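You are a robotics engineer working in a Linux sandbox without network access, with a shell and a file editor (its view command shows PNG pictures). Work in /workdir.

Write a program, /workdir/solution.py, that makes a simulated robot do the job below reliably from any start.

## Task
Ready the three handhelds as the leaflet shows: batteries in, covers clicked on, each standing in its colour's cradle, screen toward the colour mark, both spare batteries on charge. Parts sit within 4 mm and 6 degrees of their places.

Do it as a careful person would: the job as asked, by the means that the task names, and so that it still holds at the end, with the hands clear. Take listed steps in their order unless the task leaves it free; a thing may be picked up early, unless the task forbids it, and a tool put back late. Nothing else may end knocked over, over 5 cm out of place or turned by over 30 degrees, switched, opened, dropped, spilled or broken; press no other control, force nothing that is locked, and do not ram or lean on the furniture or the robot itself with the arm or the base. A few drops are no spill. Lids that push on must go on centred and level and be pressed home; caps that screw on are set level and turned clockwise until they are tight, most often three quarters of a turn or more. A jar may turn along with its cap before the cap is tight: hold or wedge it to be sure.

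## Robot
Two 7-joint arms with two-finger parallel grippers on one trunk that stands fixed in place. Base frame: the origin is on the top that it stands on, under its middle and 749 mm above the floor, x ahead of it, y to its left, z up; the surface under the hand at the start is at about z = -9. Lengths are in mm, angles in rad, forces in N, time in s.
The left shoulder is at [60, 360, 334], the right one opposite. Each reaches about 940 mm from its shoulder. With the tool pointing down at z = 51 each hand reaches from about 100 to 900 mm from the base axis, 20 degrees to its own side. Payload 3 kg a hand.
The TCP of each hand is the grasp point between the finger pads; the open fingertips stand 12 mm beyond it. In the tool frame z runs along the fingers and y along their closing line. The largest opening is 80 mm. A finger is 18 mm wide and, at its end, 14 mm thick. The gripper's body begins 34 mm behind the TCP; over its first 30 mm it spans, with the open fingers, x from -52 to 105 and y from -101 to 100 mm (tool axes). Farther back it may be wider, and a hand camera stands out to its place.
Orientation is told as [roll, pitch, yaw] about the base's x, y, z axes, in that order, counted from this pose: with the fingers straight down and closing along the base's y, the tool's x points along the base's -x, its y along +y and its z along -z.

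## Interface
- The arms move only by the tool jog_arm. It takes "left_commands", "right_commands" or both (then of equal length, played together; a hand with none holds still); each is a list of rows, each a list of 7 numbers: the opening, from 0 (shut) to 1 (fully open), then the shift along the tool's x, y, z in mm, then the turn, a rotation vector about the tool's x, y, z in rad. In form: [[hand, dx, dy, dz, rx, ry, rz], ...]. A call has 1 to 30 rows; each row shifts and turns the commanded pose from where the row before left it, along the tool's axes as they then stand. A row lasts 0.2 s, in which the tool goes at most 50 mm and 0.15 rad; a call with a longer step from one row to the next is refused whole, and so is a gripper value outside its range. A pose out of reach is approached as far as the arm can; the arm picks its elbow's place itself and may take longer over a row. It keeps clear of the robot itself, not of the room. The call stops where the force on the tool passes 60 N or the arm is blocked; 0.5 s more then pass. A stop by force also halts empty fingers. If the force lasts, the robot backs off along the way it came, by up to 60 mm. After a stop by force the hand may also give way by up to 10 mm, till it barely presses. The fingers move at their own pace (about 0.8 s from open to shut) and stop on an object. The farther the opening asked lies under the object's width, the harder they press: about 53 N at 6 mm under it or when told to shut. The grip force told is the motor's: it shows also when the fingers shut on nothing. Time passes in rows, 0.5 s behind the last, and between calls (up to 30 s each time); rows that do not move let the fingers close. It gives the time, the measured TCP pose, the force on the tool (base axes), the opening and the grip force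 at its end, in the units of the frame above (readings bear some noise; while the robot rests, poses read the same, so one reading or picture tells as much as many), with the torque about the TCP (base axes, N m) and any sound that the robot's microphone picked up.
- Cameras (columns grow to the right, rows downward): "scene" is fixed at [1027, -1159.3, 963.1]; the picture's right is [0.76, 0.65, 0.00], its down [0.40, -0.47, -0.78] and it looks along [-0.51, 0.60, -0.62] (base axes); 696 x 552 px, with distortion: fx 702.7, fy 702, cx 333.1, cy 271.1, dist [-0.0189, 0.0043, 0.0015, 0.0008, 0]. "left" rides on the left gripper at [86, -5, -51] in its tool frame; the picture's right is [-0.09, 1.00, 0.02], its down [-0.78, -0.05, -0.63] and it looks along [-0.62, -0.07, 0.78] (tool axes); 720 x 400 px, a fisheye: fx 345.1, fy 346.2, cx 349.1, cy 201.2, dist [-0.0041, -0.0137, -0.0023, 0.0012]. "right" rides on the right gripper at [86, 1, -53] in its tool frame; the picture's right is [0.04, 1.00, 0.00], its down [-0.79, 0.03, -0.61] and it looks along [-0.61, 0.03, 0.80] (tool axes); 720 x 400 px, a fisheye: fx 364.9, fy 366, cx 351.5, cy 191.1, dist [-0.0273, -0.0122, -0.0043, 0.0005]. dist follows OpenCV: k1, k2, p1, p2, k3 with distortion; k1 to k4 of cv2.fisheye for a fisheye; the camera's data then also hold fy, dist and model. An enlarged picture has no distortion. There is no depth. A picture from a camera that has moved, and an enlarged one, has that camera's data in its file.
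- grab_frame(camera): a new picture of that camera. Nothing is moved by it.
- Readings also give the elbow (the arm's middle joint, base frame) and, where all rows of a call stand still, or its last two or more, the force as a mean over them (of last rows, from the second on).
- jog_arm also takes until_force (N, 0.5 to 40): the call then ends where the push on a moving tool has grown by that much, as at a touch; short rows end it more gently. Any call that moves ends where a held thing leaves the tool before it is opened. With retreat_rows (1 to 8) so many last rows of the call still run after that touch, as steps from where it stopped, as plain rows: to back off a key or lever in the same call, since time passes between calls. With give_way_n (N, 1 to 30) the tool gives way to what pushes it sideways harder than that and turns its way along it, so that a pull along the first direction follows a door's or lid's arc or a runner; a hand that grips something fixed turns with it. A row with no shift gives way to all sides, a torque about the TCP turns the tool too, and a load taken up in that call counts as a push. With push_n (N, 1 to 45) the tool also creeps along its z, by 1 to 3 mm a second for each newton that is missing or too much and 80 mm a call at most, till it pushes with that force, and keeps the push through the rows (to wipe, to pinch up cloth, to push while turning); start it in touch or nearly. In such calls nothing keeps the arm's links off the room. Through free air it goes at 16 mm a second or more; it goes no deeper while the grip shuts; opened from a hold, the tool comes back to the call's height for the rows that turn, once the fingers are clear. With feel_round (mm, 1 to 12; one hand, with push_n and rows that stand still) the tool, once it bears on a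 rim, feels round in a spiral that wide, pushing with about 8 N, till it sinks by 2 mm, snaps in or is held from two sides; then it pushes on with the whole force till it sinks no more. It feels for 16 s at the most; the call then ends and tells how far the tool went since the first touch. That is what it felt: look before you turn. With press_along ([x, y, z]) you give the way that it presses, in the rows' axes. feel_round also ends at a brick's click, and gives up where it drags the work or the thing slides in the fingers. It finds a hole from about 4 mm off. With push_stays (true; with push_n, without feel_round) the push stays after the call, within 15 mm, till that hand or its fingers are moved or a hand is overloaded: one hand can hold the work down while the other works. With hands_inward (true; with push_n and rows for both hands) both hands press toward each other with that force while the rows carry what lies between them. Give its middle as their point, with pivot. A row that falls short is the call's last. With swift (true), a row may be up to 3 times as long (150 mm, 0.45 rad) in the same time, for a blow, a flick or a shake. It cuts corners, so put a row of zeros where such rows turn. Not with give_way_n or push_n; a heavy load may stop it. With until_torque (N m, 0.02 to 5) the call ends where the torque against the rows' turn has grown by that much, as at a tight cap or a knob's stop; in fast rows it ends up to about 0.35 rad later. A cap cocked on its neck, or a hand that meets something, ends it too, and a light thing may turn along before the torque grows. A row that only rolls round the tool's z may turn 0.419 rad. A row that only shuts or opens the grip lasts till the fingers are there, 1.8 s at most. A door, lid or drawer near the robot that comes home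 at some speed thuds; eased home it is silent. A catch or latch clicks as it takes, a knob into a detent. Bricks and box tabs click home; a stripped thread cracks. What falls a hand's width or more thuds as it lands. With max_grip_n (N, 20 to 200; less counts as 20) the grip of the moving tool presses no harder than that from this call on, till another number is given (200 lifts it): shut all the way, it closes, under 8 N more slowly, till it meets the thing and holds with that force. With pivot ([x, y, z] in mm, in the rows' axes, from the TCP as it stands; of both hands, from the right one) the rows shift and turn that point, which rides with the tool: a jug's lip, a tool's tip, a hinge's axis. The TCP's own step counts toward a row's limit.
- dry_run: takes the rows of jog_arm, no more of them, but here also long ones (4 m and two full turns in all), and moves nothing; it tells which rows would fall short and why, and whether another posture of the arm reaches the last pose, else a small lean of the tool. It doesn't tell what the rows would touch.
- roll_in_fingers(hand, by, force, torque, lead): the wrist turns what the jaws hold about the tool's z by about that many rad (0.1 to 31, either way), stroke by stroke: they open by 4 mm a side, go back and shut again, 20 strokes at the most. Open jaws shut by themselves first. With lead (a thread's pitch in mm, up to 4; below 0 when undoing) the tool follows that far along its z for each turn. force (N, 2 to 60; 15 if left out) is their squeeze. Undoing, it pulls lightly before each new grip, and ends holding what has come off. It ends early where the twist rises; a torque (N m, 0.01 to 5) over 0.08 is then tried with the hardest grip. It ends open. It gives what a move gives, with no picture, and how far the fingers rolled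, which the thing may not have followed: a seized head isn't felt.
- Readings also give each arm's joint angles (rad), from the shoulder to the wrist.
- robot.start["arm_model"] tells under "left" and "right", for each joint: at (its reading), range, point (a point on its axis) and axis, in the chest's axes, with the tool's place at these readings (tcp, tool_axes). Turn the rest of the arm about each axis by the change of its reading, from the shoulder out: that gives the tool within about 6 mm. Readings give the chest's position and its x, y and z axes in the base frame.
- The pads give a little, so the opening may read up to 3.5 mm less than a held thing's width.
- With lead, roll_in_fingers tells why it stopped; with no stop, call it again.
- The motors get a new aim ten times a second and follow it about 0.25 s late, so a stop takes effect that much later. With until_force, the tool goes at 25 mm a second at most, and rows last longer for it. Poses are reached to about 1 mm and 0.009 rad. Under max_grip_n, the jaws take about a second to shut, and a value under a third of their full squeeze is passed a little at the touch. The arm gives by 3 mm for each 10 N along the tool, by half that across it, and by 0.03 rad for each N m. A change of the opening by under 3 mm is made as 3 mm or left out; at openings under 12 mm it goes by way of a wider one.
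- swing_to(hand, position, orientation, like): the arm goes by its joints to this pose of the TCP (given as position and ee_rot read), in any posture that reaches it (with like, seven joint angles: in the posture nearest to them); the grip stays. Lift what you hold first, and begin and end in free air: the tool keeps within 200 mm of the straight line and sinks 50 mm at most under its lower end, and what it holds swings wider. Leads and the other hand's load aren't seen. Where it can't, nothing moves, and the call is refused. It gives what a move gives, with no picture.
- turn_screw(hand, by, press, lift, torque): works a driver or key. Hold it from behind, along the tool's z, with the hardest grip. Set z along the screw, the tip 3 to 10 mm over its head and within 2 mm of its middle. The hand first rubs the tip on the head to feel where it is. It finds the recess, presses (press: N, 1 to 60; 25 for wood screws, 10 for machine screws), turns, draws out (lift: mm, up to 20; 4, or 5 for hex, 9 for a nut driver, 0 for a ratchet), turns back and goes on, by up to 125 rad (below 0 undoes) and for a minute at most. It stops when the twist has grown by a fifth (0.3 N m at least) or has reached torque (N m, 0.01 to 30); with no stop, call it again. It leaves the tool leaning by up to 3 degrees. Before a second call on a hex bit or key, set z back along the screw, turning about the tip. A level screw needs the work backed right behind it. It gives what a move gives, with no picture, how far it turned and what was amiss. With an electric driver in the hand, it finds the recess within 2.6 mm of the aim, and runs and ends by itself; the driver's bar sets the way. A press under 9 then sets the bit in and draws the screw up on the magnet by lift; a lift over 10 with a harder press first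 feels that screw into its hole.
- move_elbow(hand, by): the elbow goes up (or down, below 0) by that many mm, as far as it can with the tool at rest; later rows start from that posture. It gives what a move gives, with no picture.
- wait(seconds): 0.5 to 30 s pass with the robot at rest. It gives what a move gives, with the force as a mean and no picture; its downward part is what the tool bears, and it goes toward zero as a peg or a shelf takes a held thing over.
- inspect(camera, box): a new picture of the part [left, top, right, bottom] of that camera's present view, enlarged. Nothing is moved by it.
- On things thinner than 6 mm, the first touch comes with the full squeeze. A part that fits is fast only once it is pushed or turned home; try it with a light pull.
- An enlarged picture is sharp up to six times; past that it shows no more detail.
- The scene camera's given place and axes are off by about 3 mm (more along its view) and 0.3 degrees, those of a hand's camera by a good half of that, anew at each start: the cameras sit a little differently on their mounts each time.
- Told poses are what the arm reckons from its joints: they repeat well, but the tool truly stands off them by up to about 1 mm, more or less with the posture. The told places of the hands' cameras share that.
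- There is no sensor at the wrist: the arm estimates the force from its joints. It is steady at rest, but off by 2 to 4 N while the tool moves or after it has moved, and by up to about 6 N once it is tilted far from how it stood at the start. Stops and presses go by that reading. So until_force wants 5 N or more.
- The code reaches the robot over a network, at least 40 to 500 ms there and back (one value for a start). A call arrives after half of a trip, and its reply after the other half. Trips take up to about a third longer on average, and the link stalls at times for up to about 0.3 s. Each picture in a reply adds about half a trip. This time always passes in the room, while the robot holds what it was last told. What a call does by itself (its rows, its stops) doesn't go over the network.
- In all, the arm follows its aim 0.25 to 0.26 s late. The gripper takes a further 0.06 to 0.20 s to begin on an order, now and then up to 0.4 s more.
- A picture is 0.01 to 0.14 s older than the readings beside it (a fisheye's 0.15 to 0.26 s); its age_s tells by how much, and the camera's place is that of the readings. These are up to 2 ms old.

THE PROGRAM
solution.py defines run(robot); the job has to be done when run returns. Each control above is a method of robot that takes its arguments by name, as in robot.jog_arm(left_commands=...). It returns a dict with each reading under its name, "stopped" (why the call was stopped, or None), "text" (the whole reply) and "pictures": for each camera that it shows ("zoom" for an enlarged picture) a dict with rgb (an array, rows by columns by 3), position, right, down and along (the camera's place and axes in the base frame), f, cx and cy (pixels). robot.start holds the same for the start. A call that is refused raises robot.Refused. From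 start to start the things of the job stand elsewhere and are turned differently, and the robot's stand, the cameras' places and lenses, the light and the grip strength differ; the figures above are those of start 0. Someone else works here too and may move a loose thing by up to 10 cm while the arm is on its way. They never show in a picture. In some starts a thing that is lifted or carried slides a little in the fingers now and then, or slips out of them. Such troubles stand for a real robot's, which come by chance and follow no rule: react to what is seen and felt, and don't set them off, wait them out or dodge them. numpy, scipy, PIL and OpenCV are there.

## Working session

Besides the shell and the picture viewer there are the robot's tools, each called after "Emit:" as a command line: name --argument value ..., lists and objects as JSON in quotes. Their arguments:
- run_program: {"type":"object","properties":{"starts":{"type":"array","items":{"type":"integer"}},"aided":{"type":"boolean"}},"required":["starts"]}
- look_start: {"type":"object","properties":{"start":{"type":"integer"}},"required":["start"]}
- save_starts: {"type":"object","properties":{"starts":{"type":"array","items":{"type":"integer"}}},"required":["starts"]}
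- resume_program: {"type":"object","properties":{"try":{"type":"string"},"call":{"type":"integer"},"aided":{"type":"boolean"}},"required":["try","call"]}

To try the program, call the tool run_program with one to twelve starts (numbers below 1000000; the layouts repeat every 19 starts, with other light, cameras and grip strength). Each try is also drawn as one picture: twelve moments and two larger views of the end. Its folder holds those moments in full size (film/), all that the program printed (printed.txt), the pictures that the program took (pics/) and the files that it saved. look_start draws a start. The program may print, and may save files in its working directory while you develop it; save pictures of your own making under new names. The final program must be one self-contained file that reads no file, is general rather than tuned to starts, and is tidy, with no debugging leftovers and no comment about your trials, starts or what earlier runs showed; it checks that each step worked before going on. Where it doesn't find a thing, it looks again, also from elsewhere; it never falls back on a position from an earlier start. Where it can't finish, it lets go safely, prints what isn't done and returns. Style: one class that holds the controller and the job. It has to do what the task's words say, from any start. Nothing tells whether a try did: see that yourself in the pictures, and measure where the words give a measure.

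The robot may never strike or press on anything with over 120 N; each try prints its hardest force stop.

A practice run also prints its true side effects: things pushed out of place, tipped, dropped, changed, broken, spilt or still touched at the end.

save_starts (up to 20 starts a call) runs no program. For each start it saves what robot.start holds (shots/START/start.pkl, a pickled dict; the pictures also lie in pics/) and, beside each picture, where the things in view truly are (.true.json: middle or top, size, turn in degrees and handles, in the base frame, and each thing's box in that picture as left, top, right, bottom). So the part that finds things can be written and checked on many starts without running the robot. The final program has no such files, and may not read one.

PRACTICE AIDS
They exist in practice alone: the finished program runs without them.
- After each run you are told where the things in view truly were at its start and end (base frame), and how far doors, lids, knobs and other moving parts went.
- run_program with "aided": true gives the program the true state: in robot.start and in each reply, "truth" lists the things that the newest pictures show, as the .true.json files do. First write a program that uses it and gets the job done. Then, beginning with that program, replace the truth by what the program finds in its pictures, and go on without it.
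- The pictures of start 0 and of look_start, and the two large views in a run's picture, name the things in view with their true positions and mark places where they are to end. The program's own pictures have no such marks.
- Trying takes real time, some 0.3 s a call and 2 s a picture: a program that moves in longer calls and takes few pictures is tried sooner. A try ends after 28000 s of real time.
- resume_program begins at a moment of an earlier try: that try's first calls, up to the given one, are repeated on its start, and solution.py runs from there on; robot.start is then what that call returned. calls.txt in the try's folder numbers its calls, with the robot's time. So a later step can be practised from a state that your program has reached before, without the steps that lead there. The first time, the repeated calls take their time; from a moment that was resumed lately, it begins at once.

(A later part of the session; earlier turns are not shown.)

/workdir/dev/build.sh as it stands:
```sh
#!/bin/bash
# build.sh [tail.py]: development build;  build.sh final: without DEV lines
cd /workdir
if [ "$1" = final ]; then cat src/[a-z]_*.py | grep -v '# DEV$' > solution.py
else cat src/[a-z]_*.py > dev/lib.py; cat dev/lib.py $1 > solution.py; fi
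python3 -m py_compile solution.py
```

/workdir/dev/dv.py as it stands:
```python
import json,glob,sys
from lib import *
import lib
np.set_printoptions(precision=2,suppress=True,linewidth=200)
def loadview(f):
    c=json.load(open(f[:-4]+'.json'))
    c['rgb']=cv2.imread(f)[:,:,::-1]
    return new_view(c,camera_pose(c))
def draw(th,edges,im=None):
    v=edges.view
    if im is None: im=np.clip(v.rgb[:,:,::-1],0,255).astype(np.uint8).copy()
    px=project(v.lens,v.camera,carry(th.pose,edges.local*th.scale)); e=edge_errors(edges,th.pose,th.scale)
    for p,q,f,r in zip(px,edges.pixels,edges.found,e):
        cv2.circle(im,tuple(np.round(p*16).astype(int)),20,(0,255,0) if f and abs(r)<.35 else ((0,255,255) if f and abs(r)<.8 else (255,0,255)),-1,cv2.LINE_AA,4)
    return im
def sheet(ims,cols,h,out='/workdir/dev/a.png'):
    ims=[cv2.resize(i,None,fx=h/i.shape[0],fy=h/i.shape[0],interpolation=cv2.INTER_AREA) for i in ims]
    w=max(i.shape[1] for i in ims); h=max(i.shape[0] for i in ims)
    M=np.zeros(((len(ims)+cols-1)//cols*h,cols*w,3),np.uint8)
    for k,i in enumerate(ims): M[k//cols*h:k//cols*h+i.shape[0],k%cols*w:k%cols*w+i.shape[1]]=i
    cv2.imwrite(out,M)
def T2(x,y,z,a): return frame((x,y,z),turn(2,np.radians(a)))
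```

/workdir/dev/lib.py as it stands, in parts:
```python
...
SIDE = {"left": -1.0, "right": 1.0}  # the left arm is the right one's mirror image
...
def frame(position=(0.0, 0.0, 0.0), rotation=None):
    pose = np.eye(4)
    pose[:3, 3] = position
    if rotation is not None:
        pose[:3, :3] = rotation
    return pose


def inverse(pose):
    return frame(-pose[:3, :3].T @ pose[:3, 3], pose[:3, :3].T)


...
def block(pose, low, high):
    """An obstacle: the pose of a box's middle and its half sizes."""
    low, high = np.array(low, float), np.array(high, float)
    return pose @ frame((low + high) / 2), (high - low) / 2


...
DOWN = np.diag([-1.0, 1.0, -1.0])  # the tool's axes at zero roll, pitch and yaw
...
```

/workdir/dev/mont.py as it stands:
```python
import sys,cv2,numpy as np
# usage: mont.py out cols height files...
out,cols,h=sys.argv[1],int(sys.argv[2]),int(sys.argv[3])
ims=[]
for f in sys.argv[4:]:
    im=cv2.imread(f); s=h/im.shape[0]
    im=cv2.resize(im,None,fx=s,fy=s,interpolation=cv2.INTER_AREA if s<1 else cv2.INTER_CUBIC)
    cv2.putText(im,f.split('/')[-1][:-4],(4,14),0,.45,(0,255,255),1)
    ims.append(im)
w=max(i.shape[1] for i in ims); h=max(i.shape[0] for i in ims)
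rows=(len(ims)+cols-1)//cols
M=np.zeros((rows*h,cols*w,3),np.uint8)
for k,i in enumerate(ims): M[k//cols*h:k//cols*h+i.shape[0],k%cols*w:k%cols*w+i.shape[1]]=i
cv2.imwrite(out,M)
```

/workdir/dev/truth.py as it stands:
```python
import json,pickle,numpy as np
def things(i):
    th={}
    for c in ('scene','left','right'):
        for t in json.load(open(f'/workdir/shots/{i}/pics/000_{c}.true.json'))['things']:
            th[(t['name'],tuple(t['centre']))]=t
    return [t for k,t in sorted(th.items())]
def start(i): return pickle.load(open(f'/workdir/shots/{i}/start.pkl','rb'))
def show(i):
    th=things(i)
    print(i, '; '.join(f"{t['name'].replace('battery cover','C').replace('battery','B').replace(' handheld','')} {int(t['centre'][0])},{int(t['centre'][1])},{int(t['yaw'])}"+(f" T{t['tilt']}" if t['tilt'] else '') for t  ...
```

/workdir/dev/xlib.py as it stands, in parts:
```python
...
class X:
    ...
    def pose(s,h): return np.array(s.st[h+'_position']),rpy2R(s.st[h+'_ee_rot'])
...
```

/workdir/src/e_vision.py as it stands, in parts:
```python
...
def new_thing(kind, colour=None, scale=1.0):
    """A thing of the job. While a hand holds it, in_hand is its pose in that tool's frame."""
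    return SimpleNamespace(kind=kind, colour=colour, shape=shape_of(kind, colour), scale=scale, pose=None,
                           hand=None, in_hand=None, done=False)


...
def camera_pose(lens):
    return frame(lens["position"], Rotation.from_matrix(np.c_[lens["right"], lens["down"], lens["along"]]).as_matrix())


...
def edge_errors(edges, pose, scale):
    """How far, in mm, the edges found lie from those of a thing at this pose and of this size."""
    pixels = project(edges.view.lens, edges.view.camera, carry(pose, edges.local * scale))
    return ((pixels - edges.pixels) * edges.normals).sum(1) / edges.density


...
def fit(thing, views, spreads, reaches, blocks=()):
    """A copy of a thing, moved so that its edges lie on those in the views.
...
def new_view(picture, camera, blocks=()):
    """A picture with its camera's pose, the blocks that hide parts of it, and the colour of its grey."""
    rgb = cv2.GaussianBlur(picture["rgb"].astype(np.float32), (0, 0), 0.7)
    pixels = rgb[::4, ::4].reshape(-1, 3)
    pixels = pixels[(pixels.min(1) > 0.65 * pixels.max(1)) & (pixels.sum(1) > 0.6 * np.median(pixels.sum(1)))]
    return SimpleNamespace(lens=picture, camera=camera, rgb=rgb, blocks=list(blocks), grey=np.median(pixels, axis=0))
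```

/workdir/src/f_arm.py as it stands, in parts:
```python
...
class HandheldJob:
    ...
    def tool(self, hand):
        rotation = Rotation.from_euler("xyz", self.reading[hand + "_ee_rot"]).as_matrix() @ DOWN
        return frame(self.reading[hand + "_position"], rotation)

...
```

```bash
cd /workdir && ls runs/*/pics/*.png | wc -l; ls runs/003_start16/pics runs/004_start0/pics runs/010_start0/pics | grep png | tr '\n' ' '; python3 dev/mont.py dev/a.png 4 420 runs/006_start0/pics/0{03,07,14,25,37,41}_zoom.png runs/010_start0/pics/*zoom.png | head
```

```text
99
000_left.png 000_right.png 000_scene.png 001_zoom.png 002_zoom.png 003_zoom.png 004_zoom.png 005_zoom.png 006_zoom.png 007_zoom.png 008_zoom.png 009_zoom.png 010_zoom.png 011_zoom.png 012_zoom.png 000_left.png 000_right.png 000_scene.png 001_zoom.png 002_zoom.png 007_zoom.png 010_zoom.png 012_zoom.png 013_zoom.png 014_right.png 000_left.png 000_right.png 000_scene.png 007_zoom.png 011_zoom.png 016_zoom.png 020_zoom.png 024_zoom.png 029_zoom.png 034_zoom.png 038_zoom.png 041_zoom.png 045_zoom.png 049_zoom.png 053_zoom.png 056_zoom.png 060_zoom.png 064_zoom.png 068_zoom.png 072_zoom.png 076_zoom.png 079_zoom.png 083_zoom.png 087_zoom.png 089_right.png 094_right.png 098_zoom.png 105_zoom.png 112_right.png 116_right.png 120_zoom.png 
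```

View /workdir/dev/a.png

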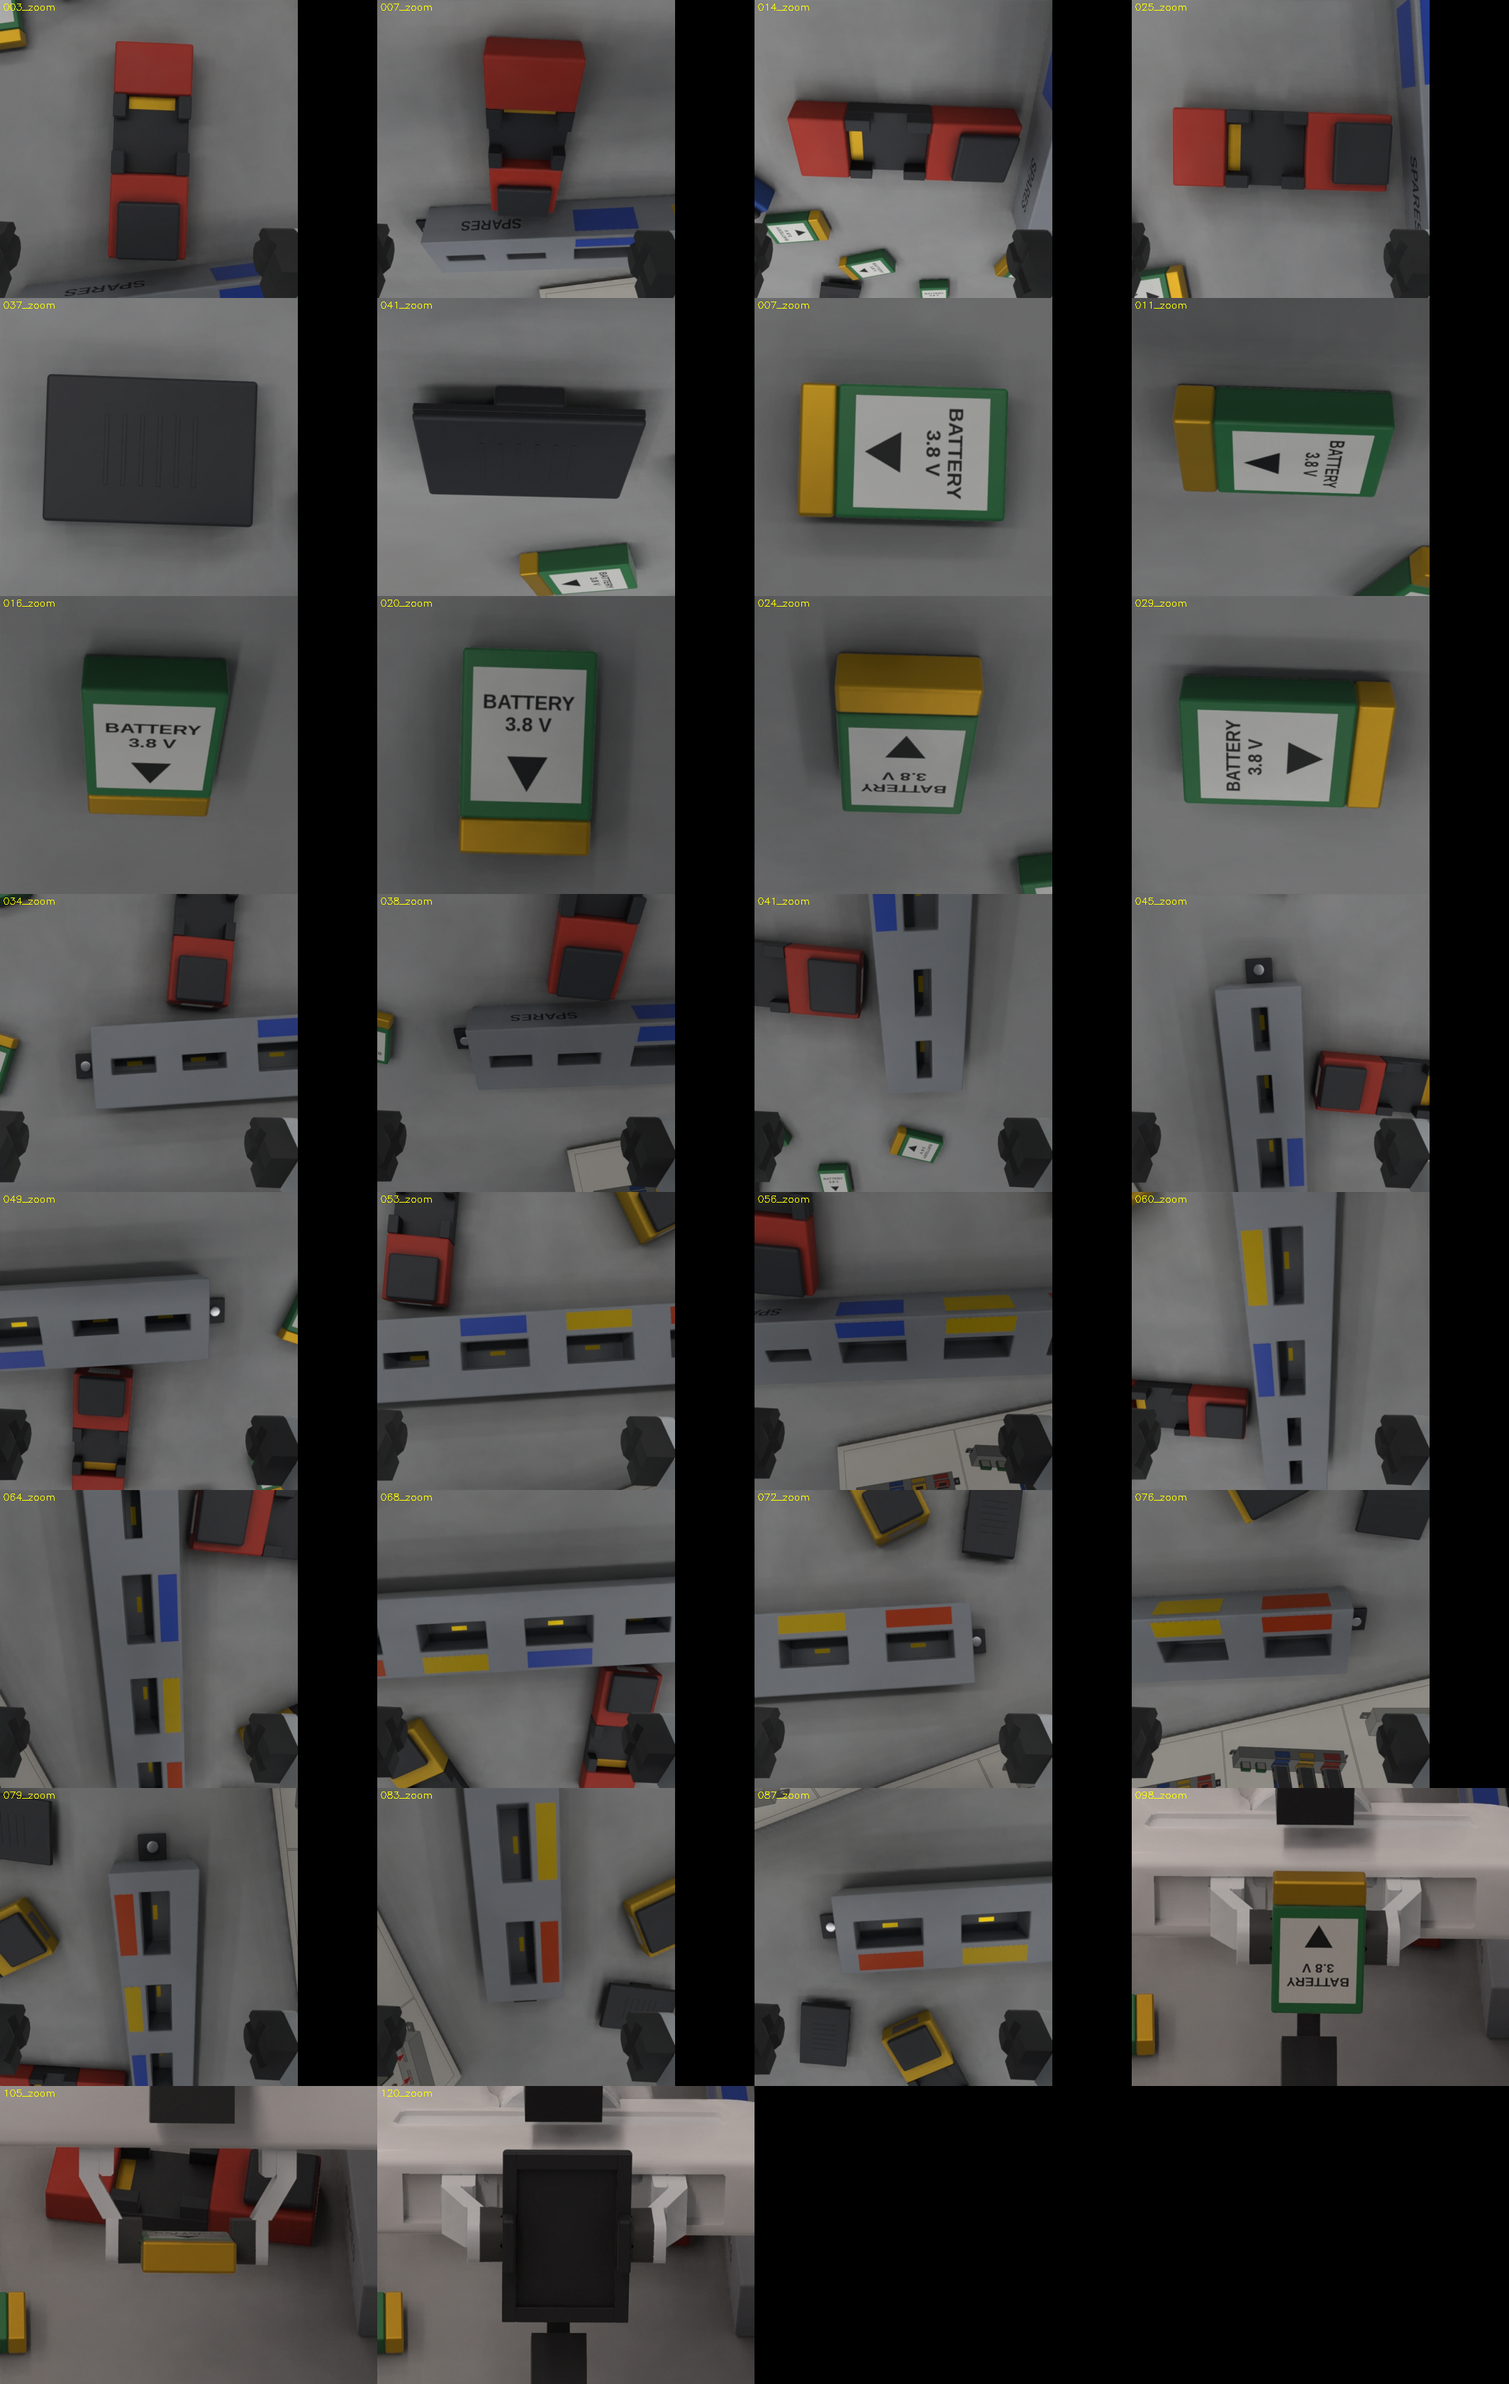

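```bash
cd /workdir && python3 dev/mont.py dev/b.png 3 600 runs/004_start0/pics/0{01,02,07,10,12,13}_zoom.png
```

```text
(no output)
```

View /workdir/dev/b.png

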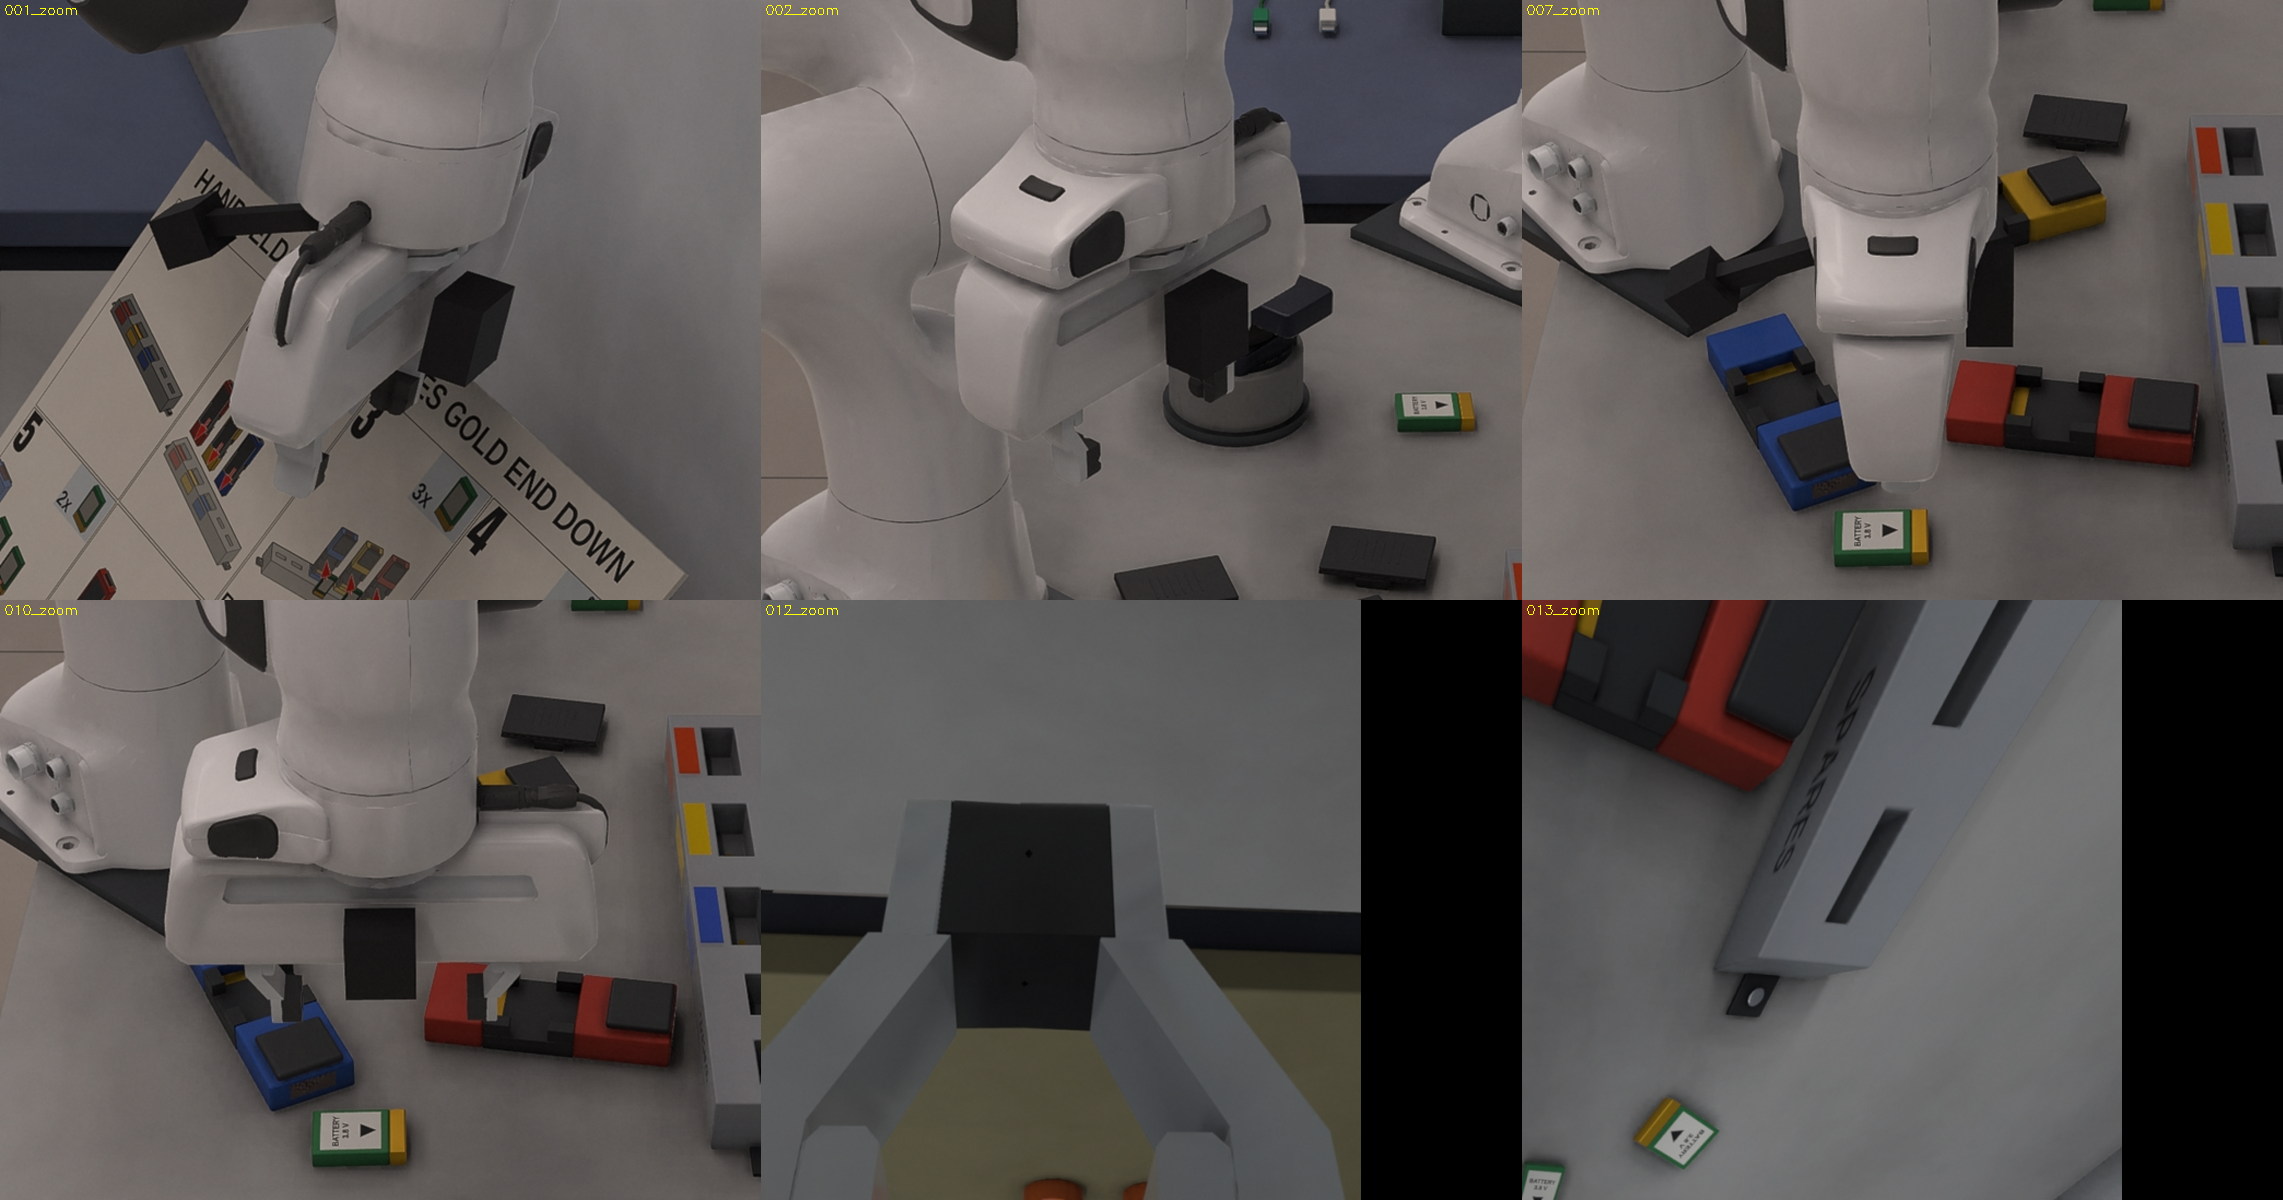

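```bash
cd /workdir && python3 dev/mont.py dev/b.png 4 360 runs/003_start16/pics/0*_zoom.png
```

```text
(no output)
```

View /workdir/dev/b.png

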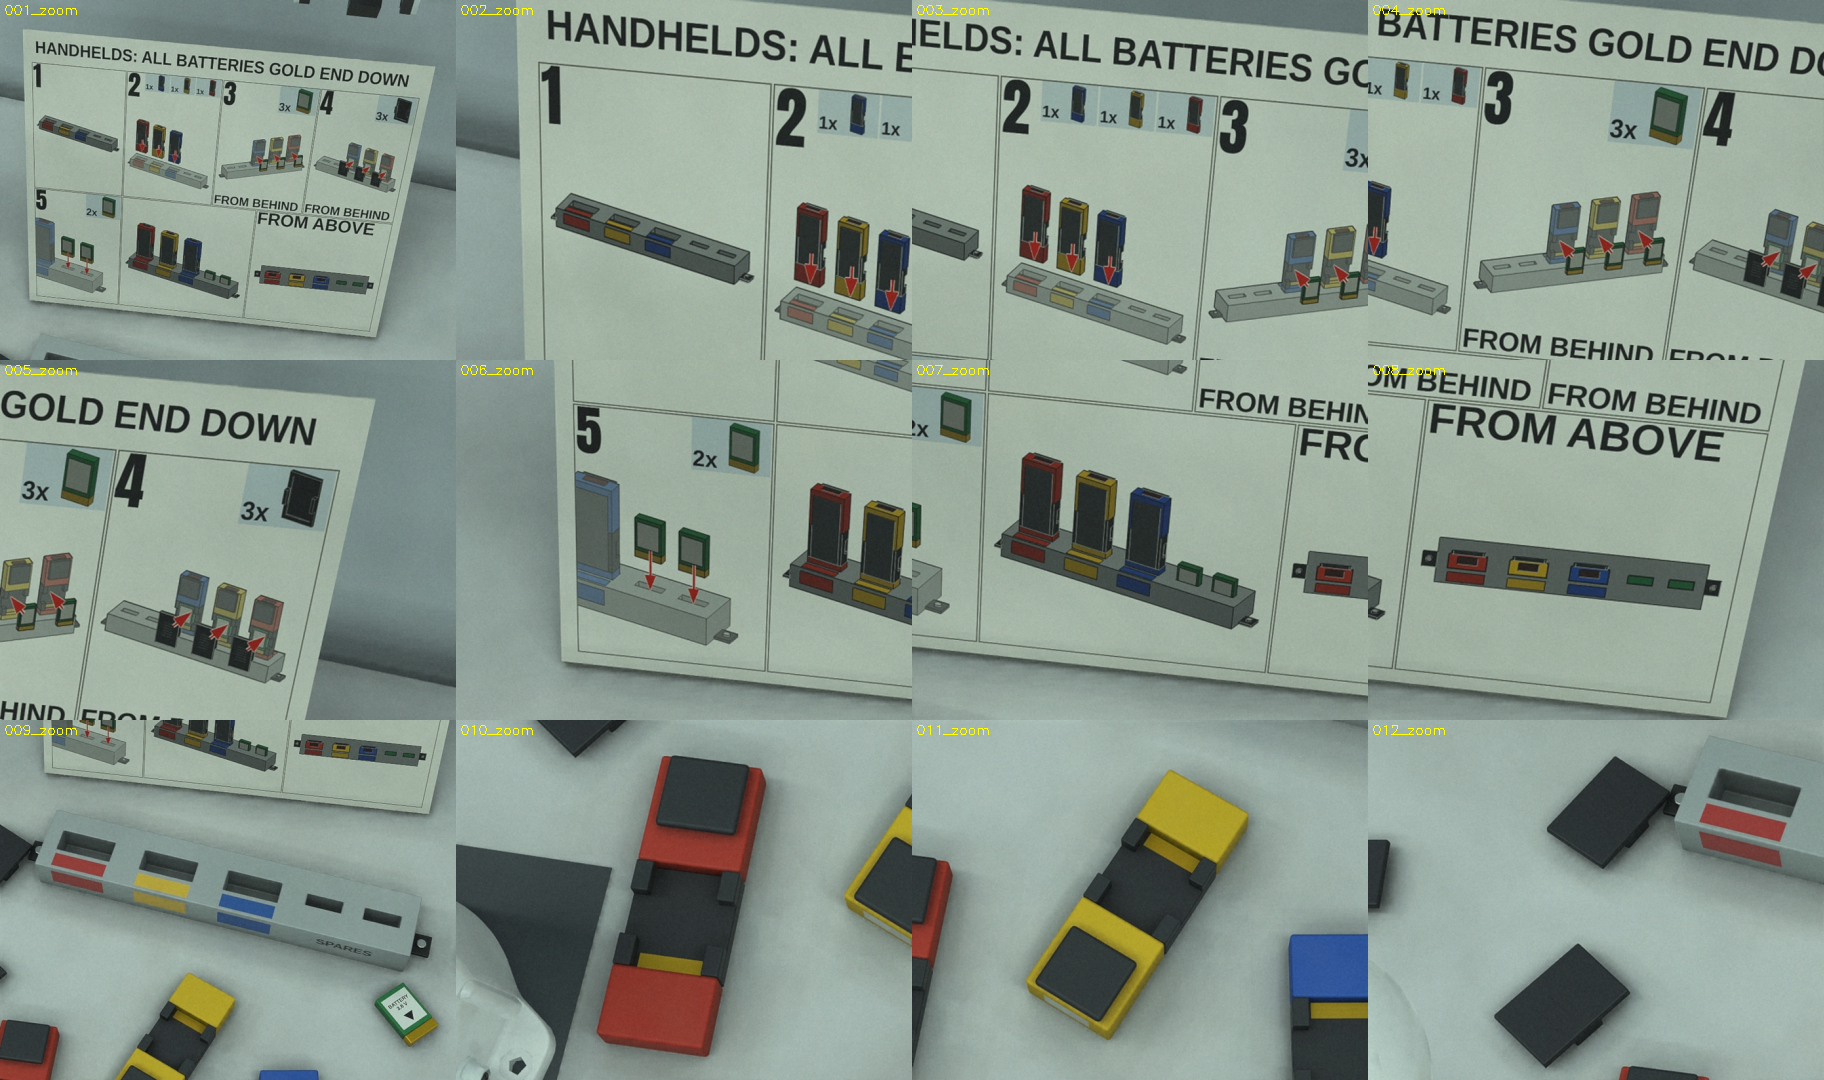

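```bash
cd /workdir && cat dev/t.py | tail -12; ls runs/011_start0/pics; python3 dev/mont.py dev/b.png 4 450 runs/011_start0/pics/0*_zoom.png runs/011_start0/pics/000_right.png; cat runs/011_start0/pics/001_zoom.json; python3 -c "
import cv2,glob
for f in sorted(glob.glob('runs/011_start0/pics/*.png')): print(f,cv2.imread(f).shape)"
```

```text
    C = j.tool(h) @ j.mount[h] if h != 'scene' else camera_pose(j.lenses[h])
    u = project(j.lenses[h], C, P); w = rad * j.lenses[h]['f'] / np.linalg.norm(C[:3, 3] - P)
    H, W = j.lenses[h]['rgb'].shape[:2]
    return j.robot.inspect(camera=h, box=[int(max(0, u[0] - w)), int(max(0, u[1] - w)), int(min(W, u[0] + w)), int(min(H, u[1] + w))])
def run(robot):
    j=HandheldJob(robot)
    for h in SIDE:
        print(h, np.round(j.mount[h],5).tolist())
        for w in (80,36,0):
            print(j.grip(h,w)); j.call('wait',seconds=0.7); print(j.reading[h+'_opening'])
            C=j.mount[h]; u=project(j.lenses[h],C,np.array([(9,y*(w/2+18),z) for y in(-1,1) for z in(-20,16)]))
            robot.inspect(camera=h,box=[int(v) for v in np.clip(np.r_[u.min(0),u.max(0)],0,[720,400]*2)])
000_left.json
000_left.png
000_right.json
000_right.png
000_scene.json
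000_scene.png
003_zoom.json
003_zoom.png
007_zoom.json
007_zoom.png
010_zoom.json
010_zoom.png
013_zoom.json
013_zoom.png
017_zoom.json
017_zoom.png
021_zoom.json
021_zoom.png
runs/011_start0/pics/000_left.png (400, 720, 3)
runs/011_start0/pics/000_right.png (400, 720, 3)
runs/011_start0/pics/000_scene.png (552, 696, 3)
runs/011_start0/pics/003_zoom.png (720, 720, 3)
runs/011_start0/pics/007_zoom.png (720, 720, 3)
runs/011_start0/pics/010_zoom.png (720, 720, 3)
runs/011_start0/pics/013_zoom.png (720, 720, 3)
runs/011_start0/pics/017_zoom.png (720, 720, 3)
runs/011_start0/pics/021_zoom.png (720, 720, 3)cat: runs/011_start0/pics/001_zoom.json: No such file or directory
```

View /workdir/dev/b.png

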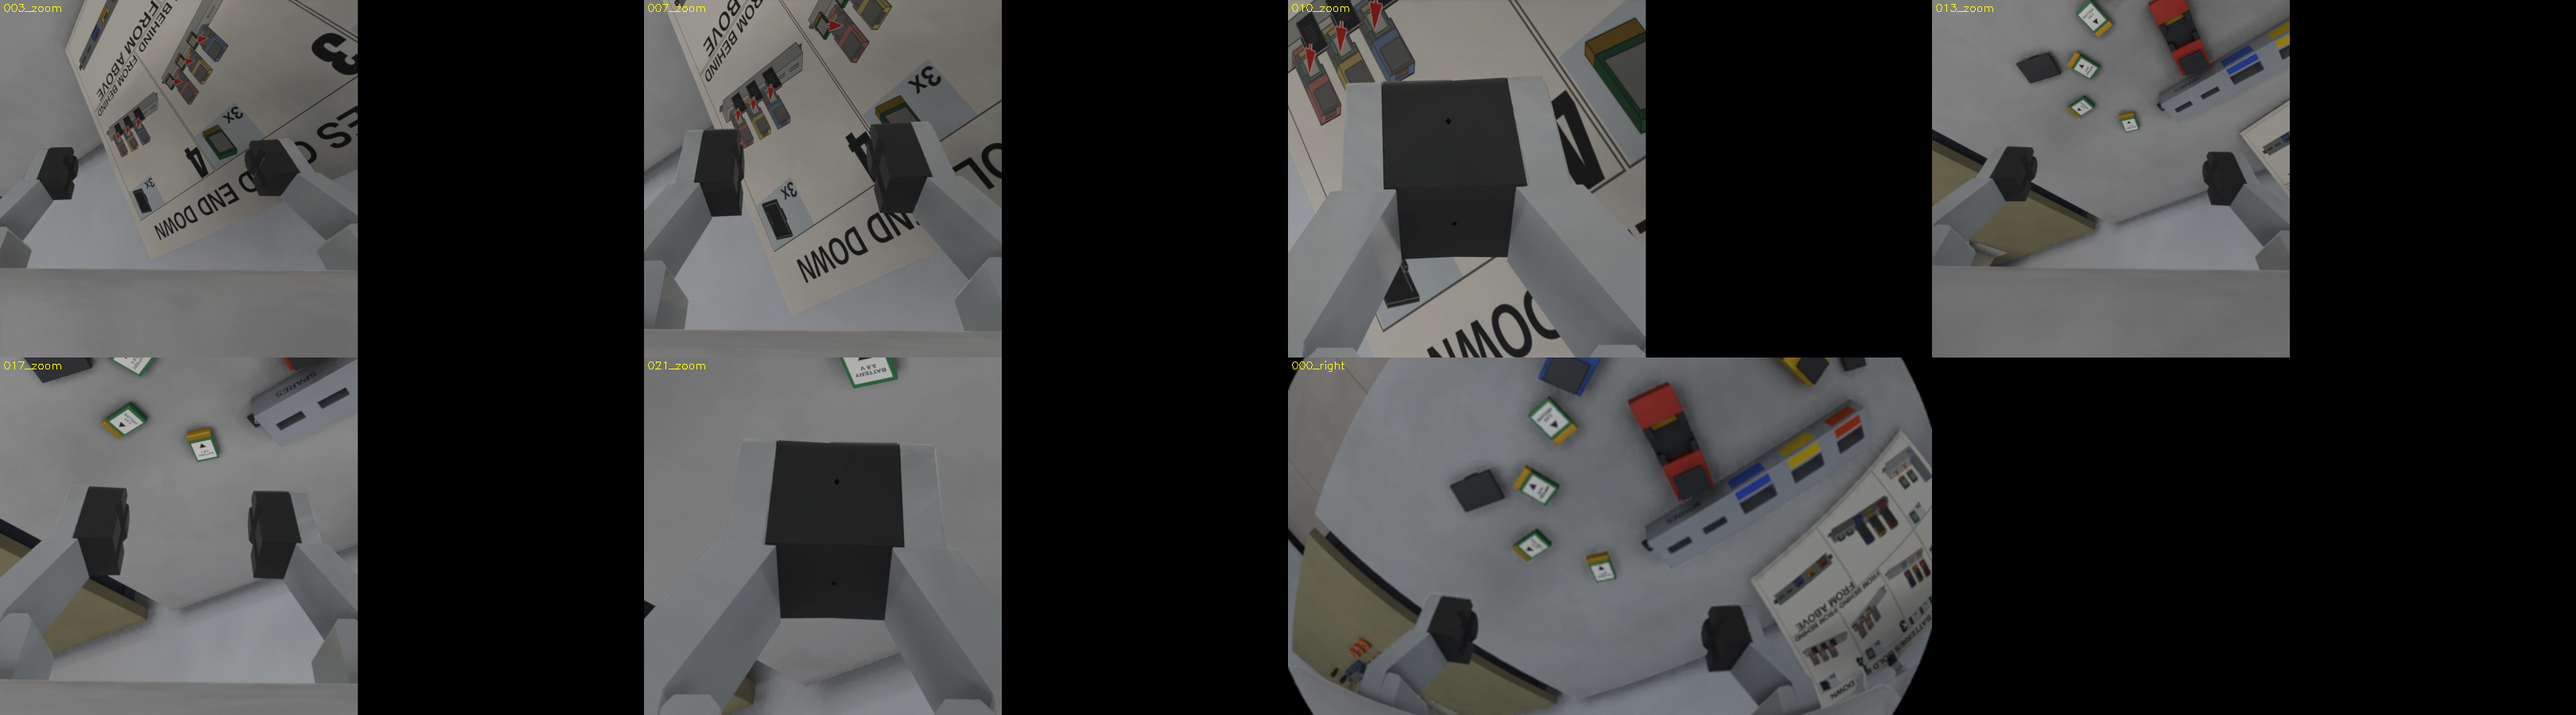

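```bash
cd /workdir
dev/build.sh; cd dev && cat > tfing.py <<'EOF'
from dv import *
from truth import *
from scipy.optimize import least_squares
def shape(p):
    yo,zt,zr,yi=p
    return [("dark",-8.8,8.8,-yo,yo,zr,zt,0),("grey",-8.8,8.8,yo,54,zr,zt,0),("grey",-8.8,8.8,-54,-yo,zr,zt,0),
            ("grey",-8.8,8.8,yi,54,-20,zr,0),("grey",-8.8,8.8,-54,-yi,-20,zr,0)]
mask=[block(frame(),(-12,-41,-8),(12,41,14))]
views=[]
for i in range(39):
    st=start(i)
    for h in SIDE:
        T=frame(st[h+'_position'],Rotation.from_euler('xyz',st[h+'_ee_rot']).as_matrix()@DOWN)
        views.append(new_view(st['pictures'][h],inverse(T)@camera_pose(st['pictures'][h]),[block(frame(),(-9.5,-40,-7),(9.5,40,12))]))
p=np.array([48.5,10,-5,47.2])
for it in range(4):
    t=new_thing('battery'); t.shape=shape(p); t.pose=frame()
    fs=[fit(t,[v],[2,2,2,0,0,0,0],[4,2,1,.7]) for v in views]
    P=np.array([f.pose[:3,3] for f in fs]); S=np.array([f.support for f in fs])
    print(p,'mean',P[S>.7].mean(0),'sd',P[S>.7].std(0),'sup',np.percentile(S,[0,10,50]),len(fs[0].edges[0].found))
    res={k:[] for k in 'yo zt zr yi'.split()}
    for f in fs:
        e=f.edges[0]; r=edge_errors(e,f.pose,1)
        for l,x,ok in zip(e.local,r,e.found):
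            k='yo' if abs(abs(l[1])-p[0])<1e-3 else 'yi' if abs(abs(l[1])-p[3])<1e-3 else 'zt' if abs(l[2]-p[1])<1e-3 else 'zr'
            if ok: res[k].append(x)
    m={k:np.median(v) for k,v in res.items()}; print({k:(round(m[k],3),round(np.std(v),2),len(v)) for k,v in res.items()})
    mu=P[S>.7].mean(0)
    p=p+np.array([-m['yo'],-m['zt']/.77,m['zr']/.9,m['yi']])
    k=mu[0]/77
    p=p+np.array([48.5*k,mu[2]+62*k,mu[2]+47*mu[0]/95,47*mu[0]/95])
print(P[:2], np.linalg.norm(P,axis=1).round(1))
print(views[1].camera[:3,:3].T@-P[1])
sheet([cv2.resize(draw(f,f.edges[0])[220:400,100:620],None,fx=1.5,fy=1.5) for f in fs[:12]],2,270)
EOF
python3 tfing.py
```

```text
[48.5 10.  -5.  47.2] mean [-0.47 -0.12 -0.25] sd [0.69 1.07 1.54] sup [0.27 0.39 0.57] 168
{'yo': (np.float64(0.024), np.float64(0.11), 1281), 'zt': (np.float64(-0.038), np.float64(0.34), 948), 'zr': (np.float64(0.361), np.float64(0.36), 555), 'yi': (np.float64(0.043), np.float64(0.18), 1450)}
[48.18  9.41 -5.09 47.01] mean [-0.29 -0.07  0.19] sd [0.55 1.24 1.61] sup [0.15 0.38 0.57] 177
{'yo': (np.float64(0.063), np.float64(0.27), 1884), 'zt': (np.float64(-0.059), np.float64(0.36), 963), 'zr': (np.float64(0.106), np.float64(0.44), 516), 'yi': (np.float64(0.136), np.float64(0.29), 1460)}
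[47.93  9.45 -4.92 47.  ] mean [ 0.   -0.05  0.13] sd [0.54 1.26 1.58] sup [0.29 0.46 0.62] 188
{'yo': (np.float64(0.073), np.float64(0.3), 2832), 'zt': (np.float64(0.006), np.float64(0.36), 1000), 'zr': (np.float64(-0.009), np.float64(0.45), 506), 'yi': (np.float64(0.201), np.float64(0.23), 1500)}
[47.86  9.57 -4.8  47.2 ] mean [-0.   -0.03 -0.  ] sd [0.59 1.24 1.68] sup [0.29 0.45 0.62] 188
{'yo': (np.float64(0.077), np.float64(0.27), 2836), 'zt': (np.float64(0.045), np.float64(0.39), 999), 'zr': (np.float64(-0.03), np.float64(0.43), 491), 'yi': (np.float64(0.07), np.float64(0.16), 1502)}
[[ 3.68  0.04 -3.38]
 [ 1.31  0.28 -1.64]] [5.  2.1 4.  4.8 1.5 2.2 1.6 2.9 3.3 3.  4.  2.6 2.7 1.9 1.5 4.1 0.6 3.2 0.9 2.6 1.6 2.9 2.5 2.2 1.7 4.1 2.1 3.4 2.4 2.3 2.3 1.8 2.9 3.6 1.9 2.7 3.2 0.8 1.7 1.6 2.7 4.4 1.3 2.8 1.9 5.1 2.5 4.8 4.7
 3.  3.8 2.4 2.5 2.1 2.5 2.4 3.5 1.6 0.9 3.6 3.6 1.6 3.8 4.8 1.7 3.2 2.1 1.2 3.3 3.7 0.5 2.5 0.5 1.9 3.  2.3 2.6 4.8]
[-0.34  0.04  2.09]
```

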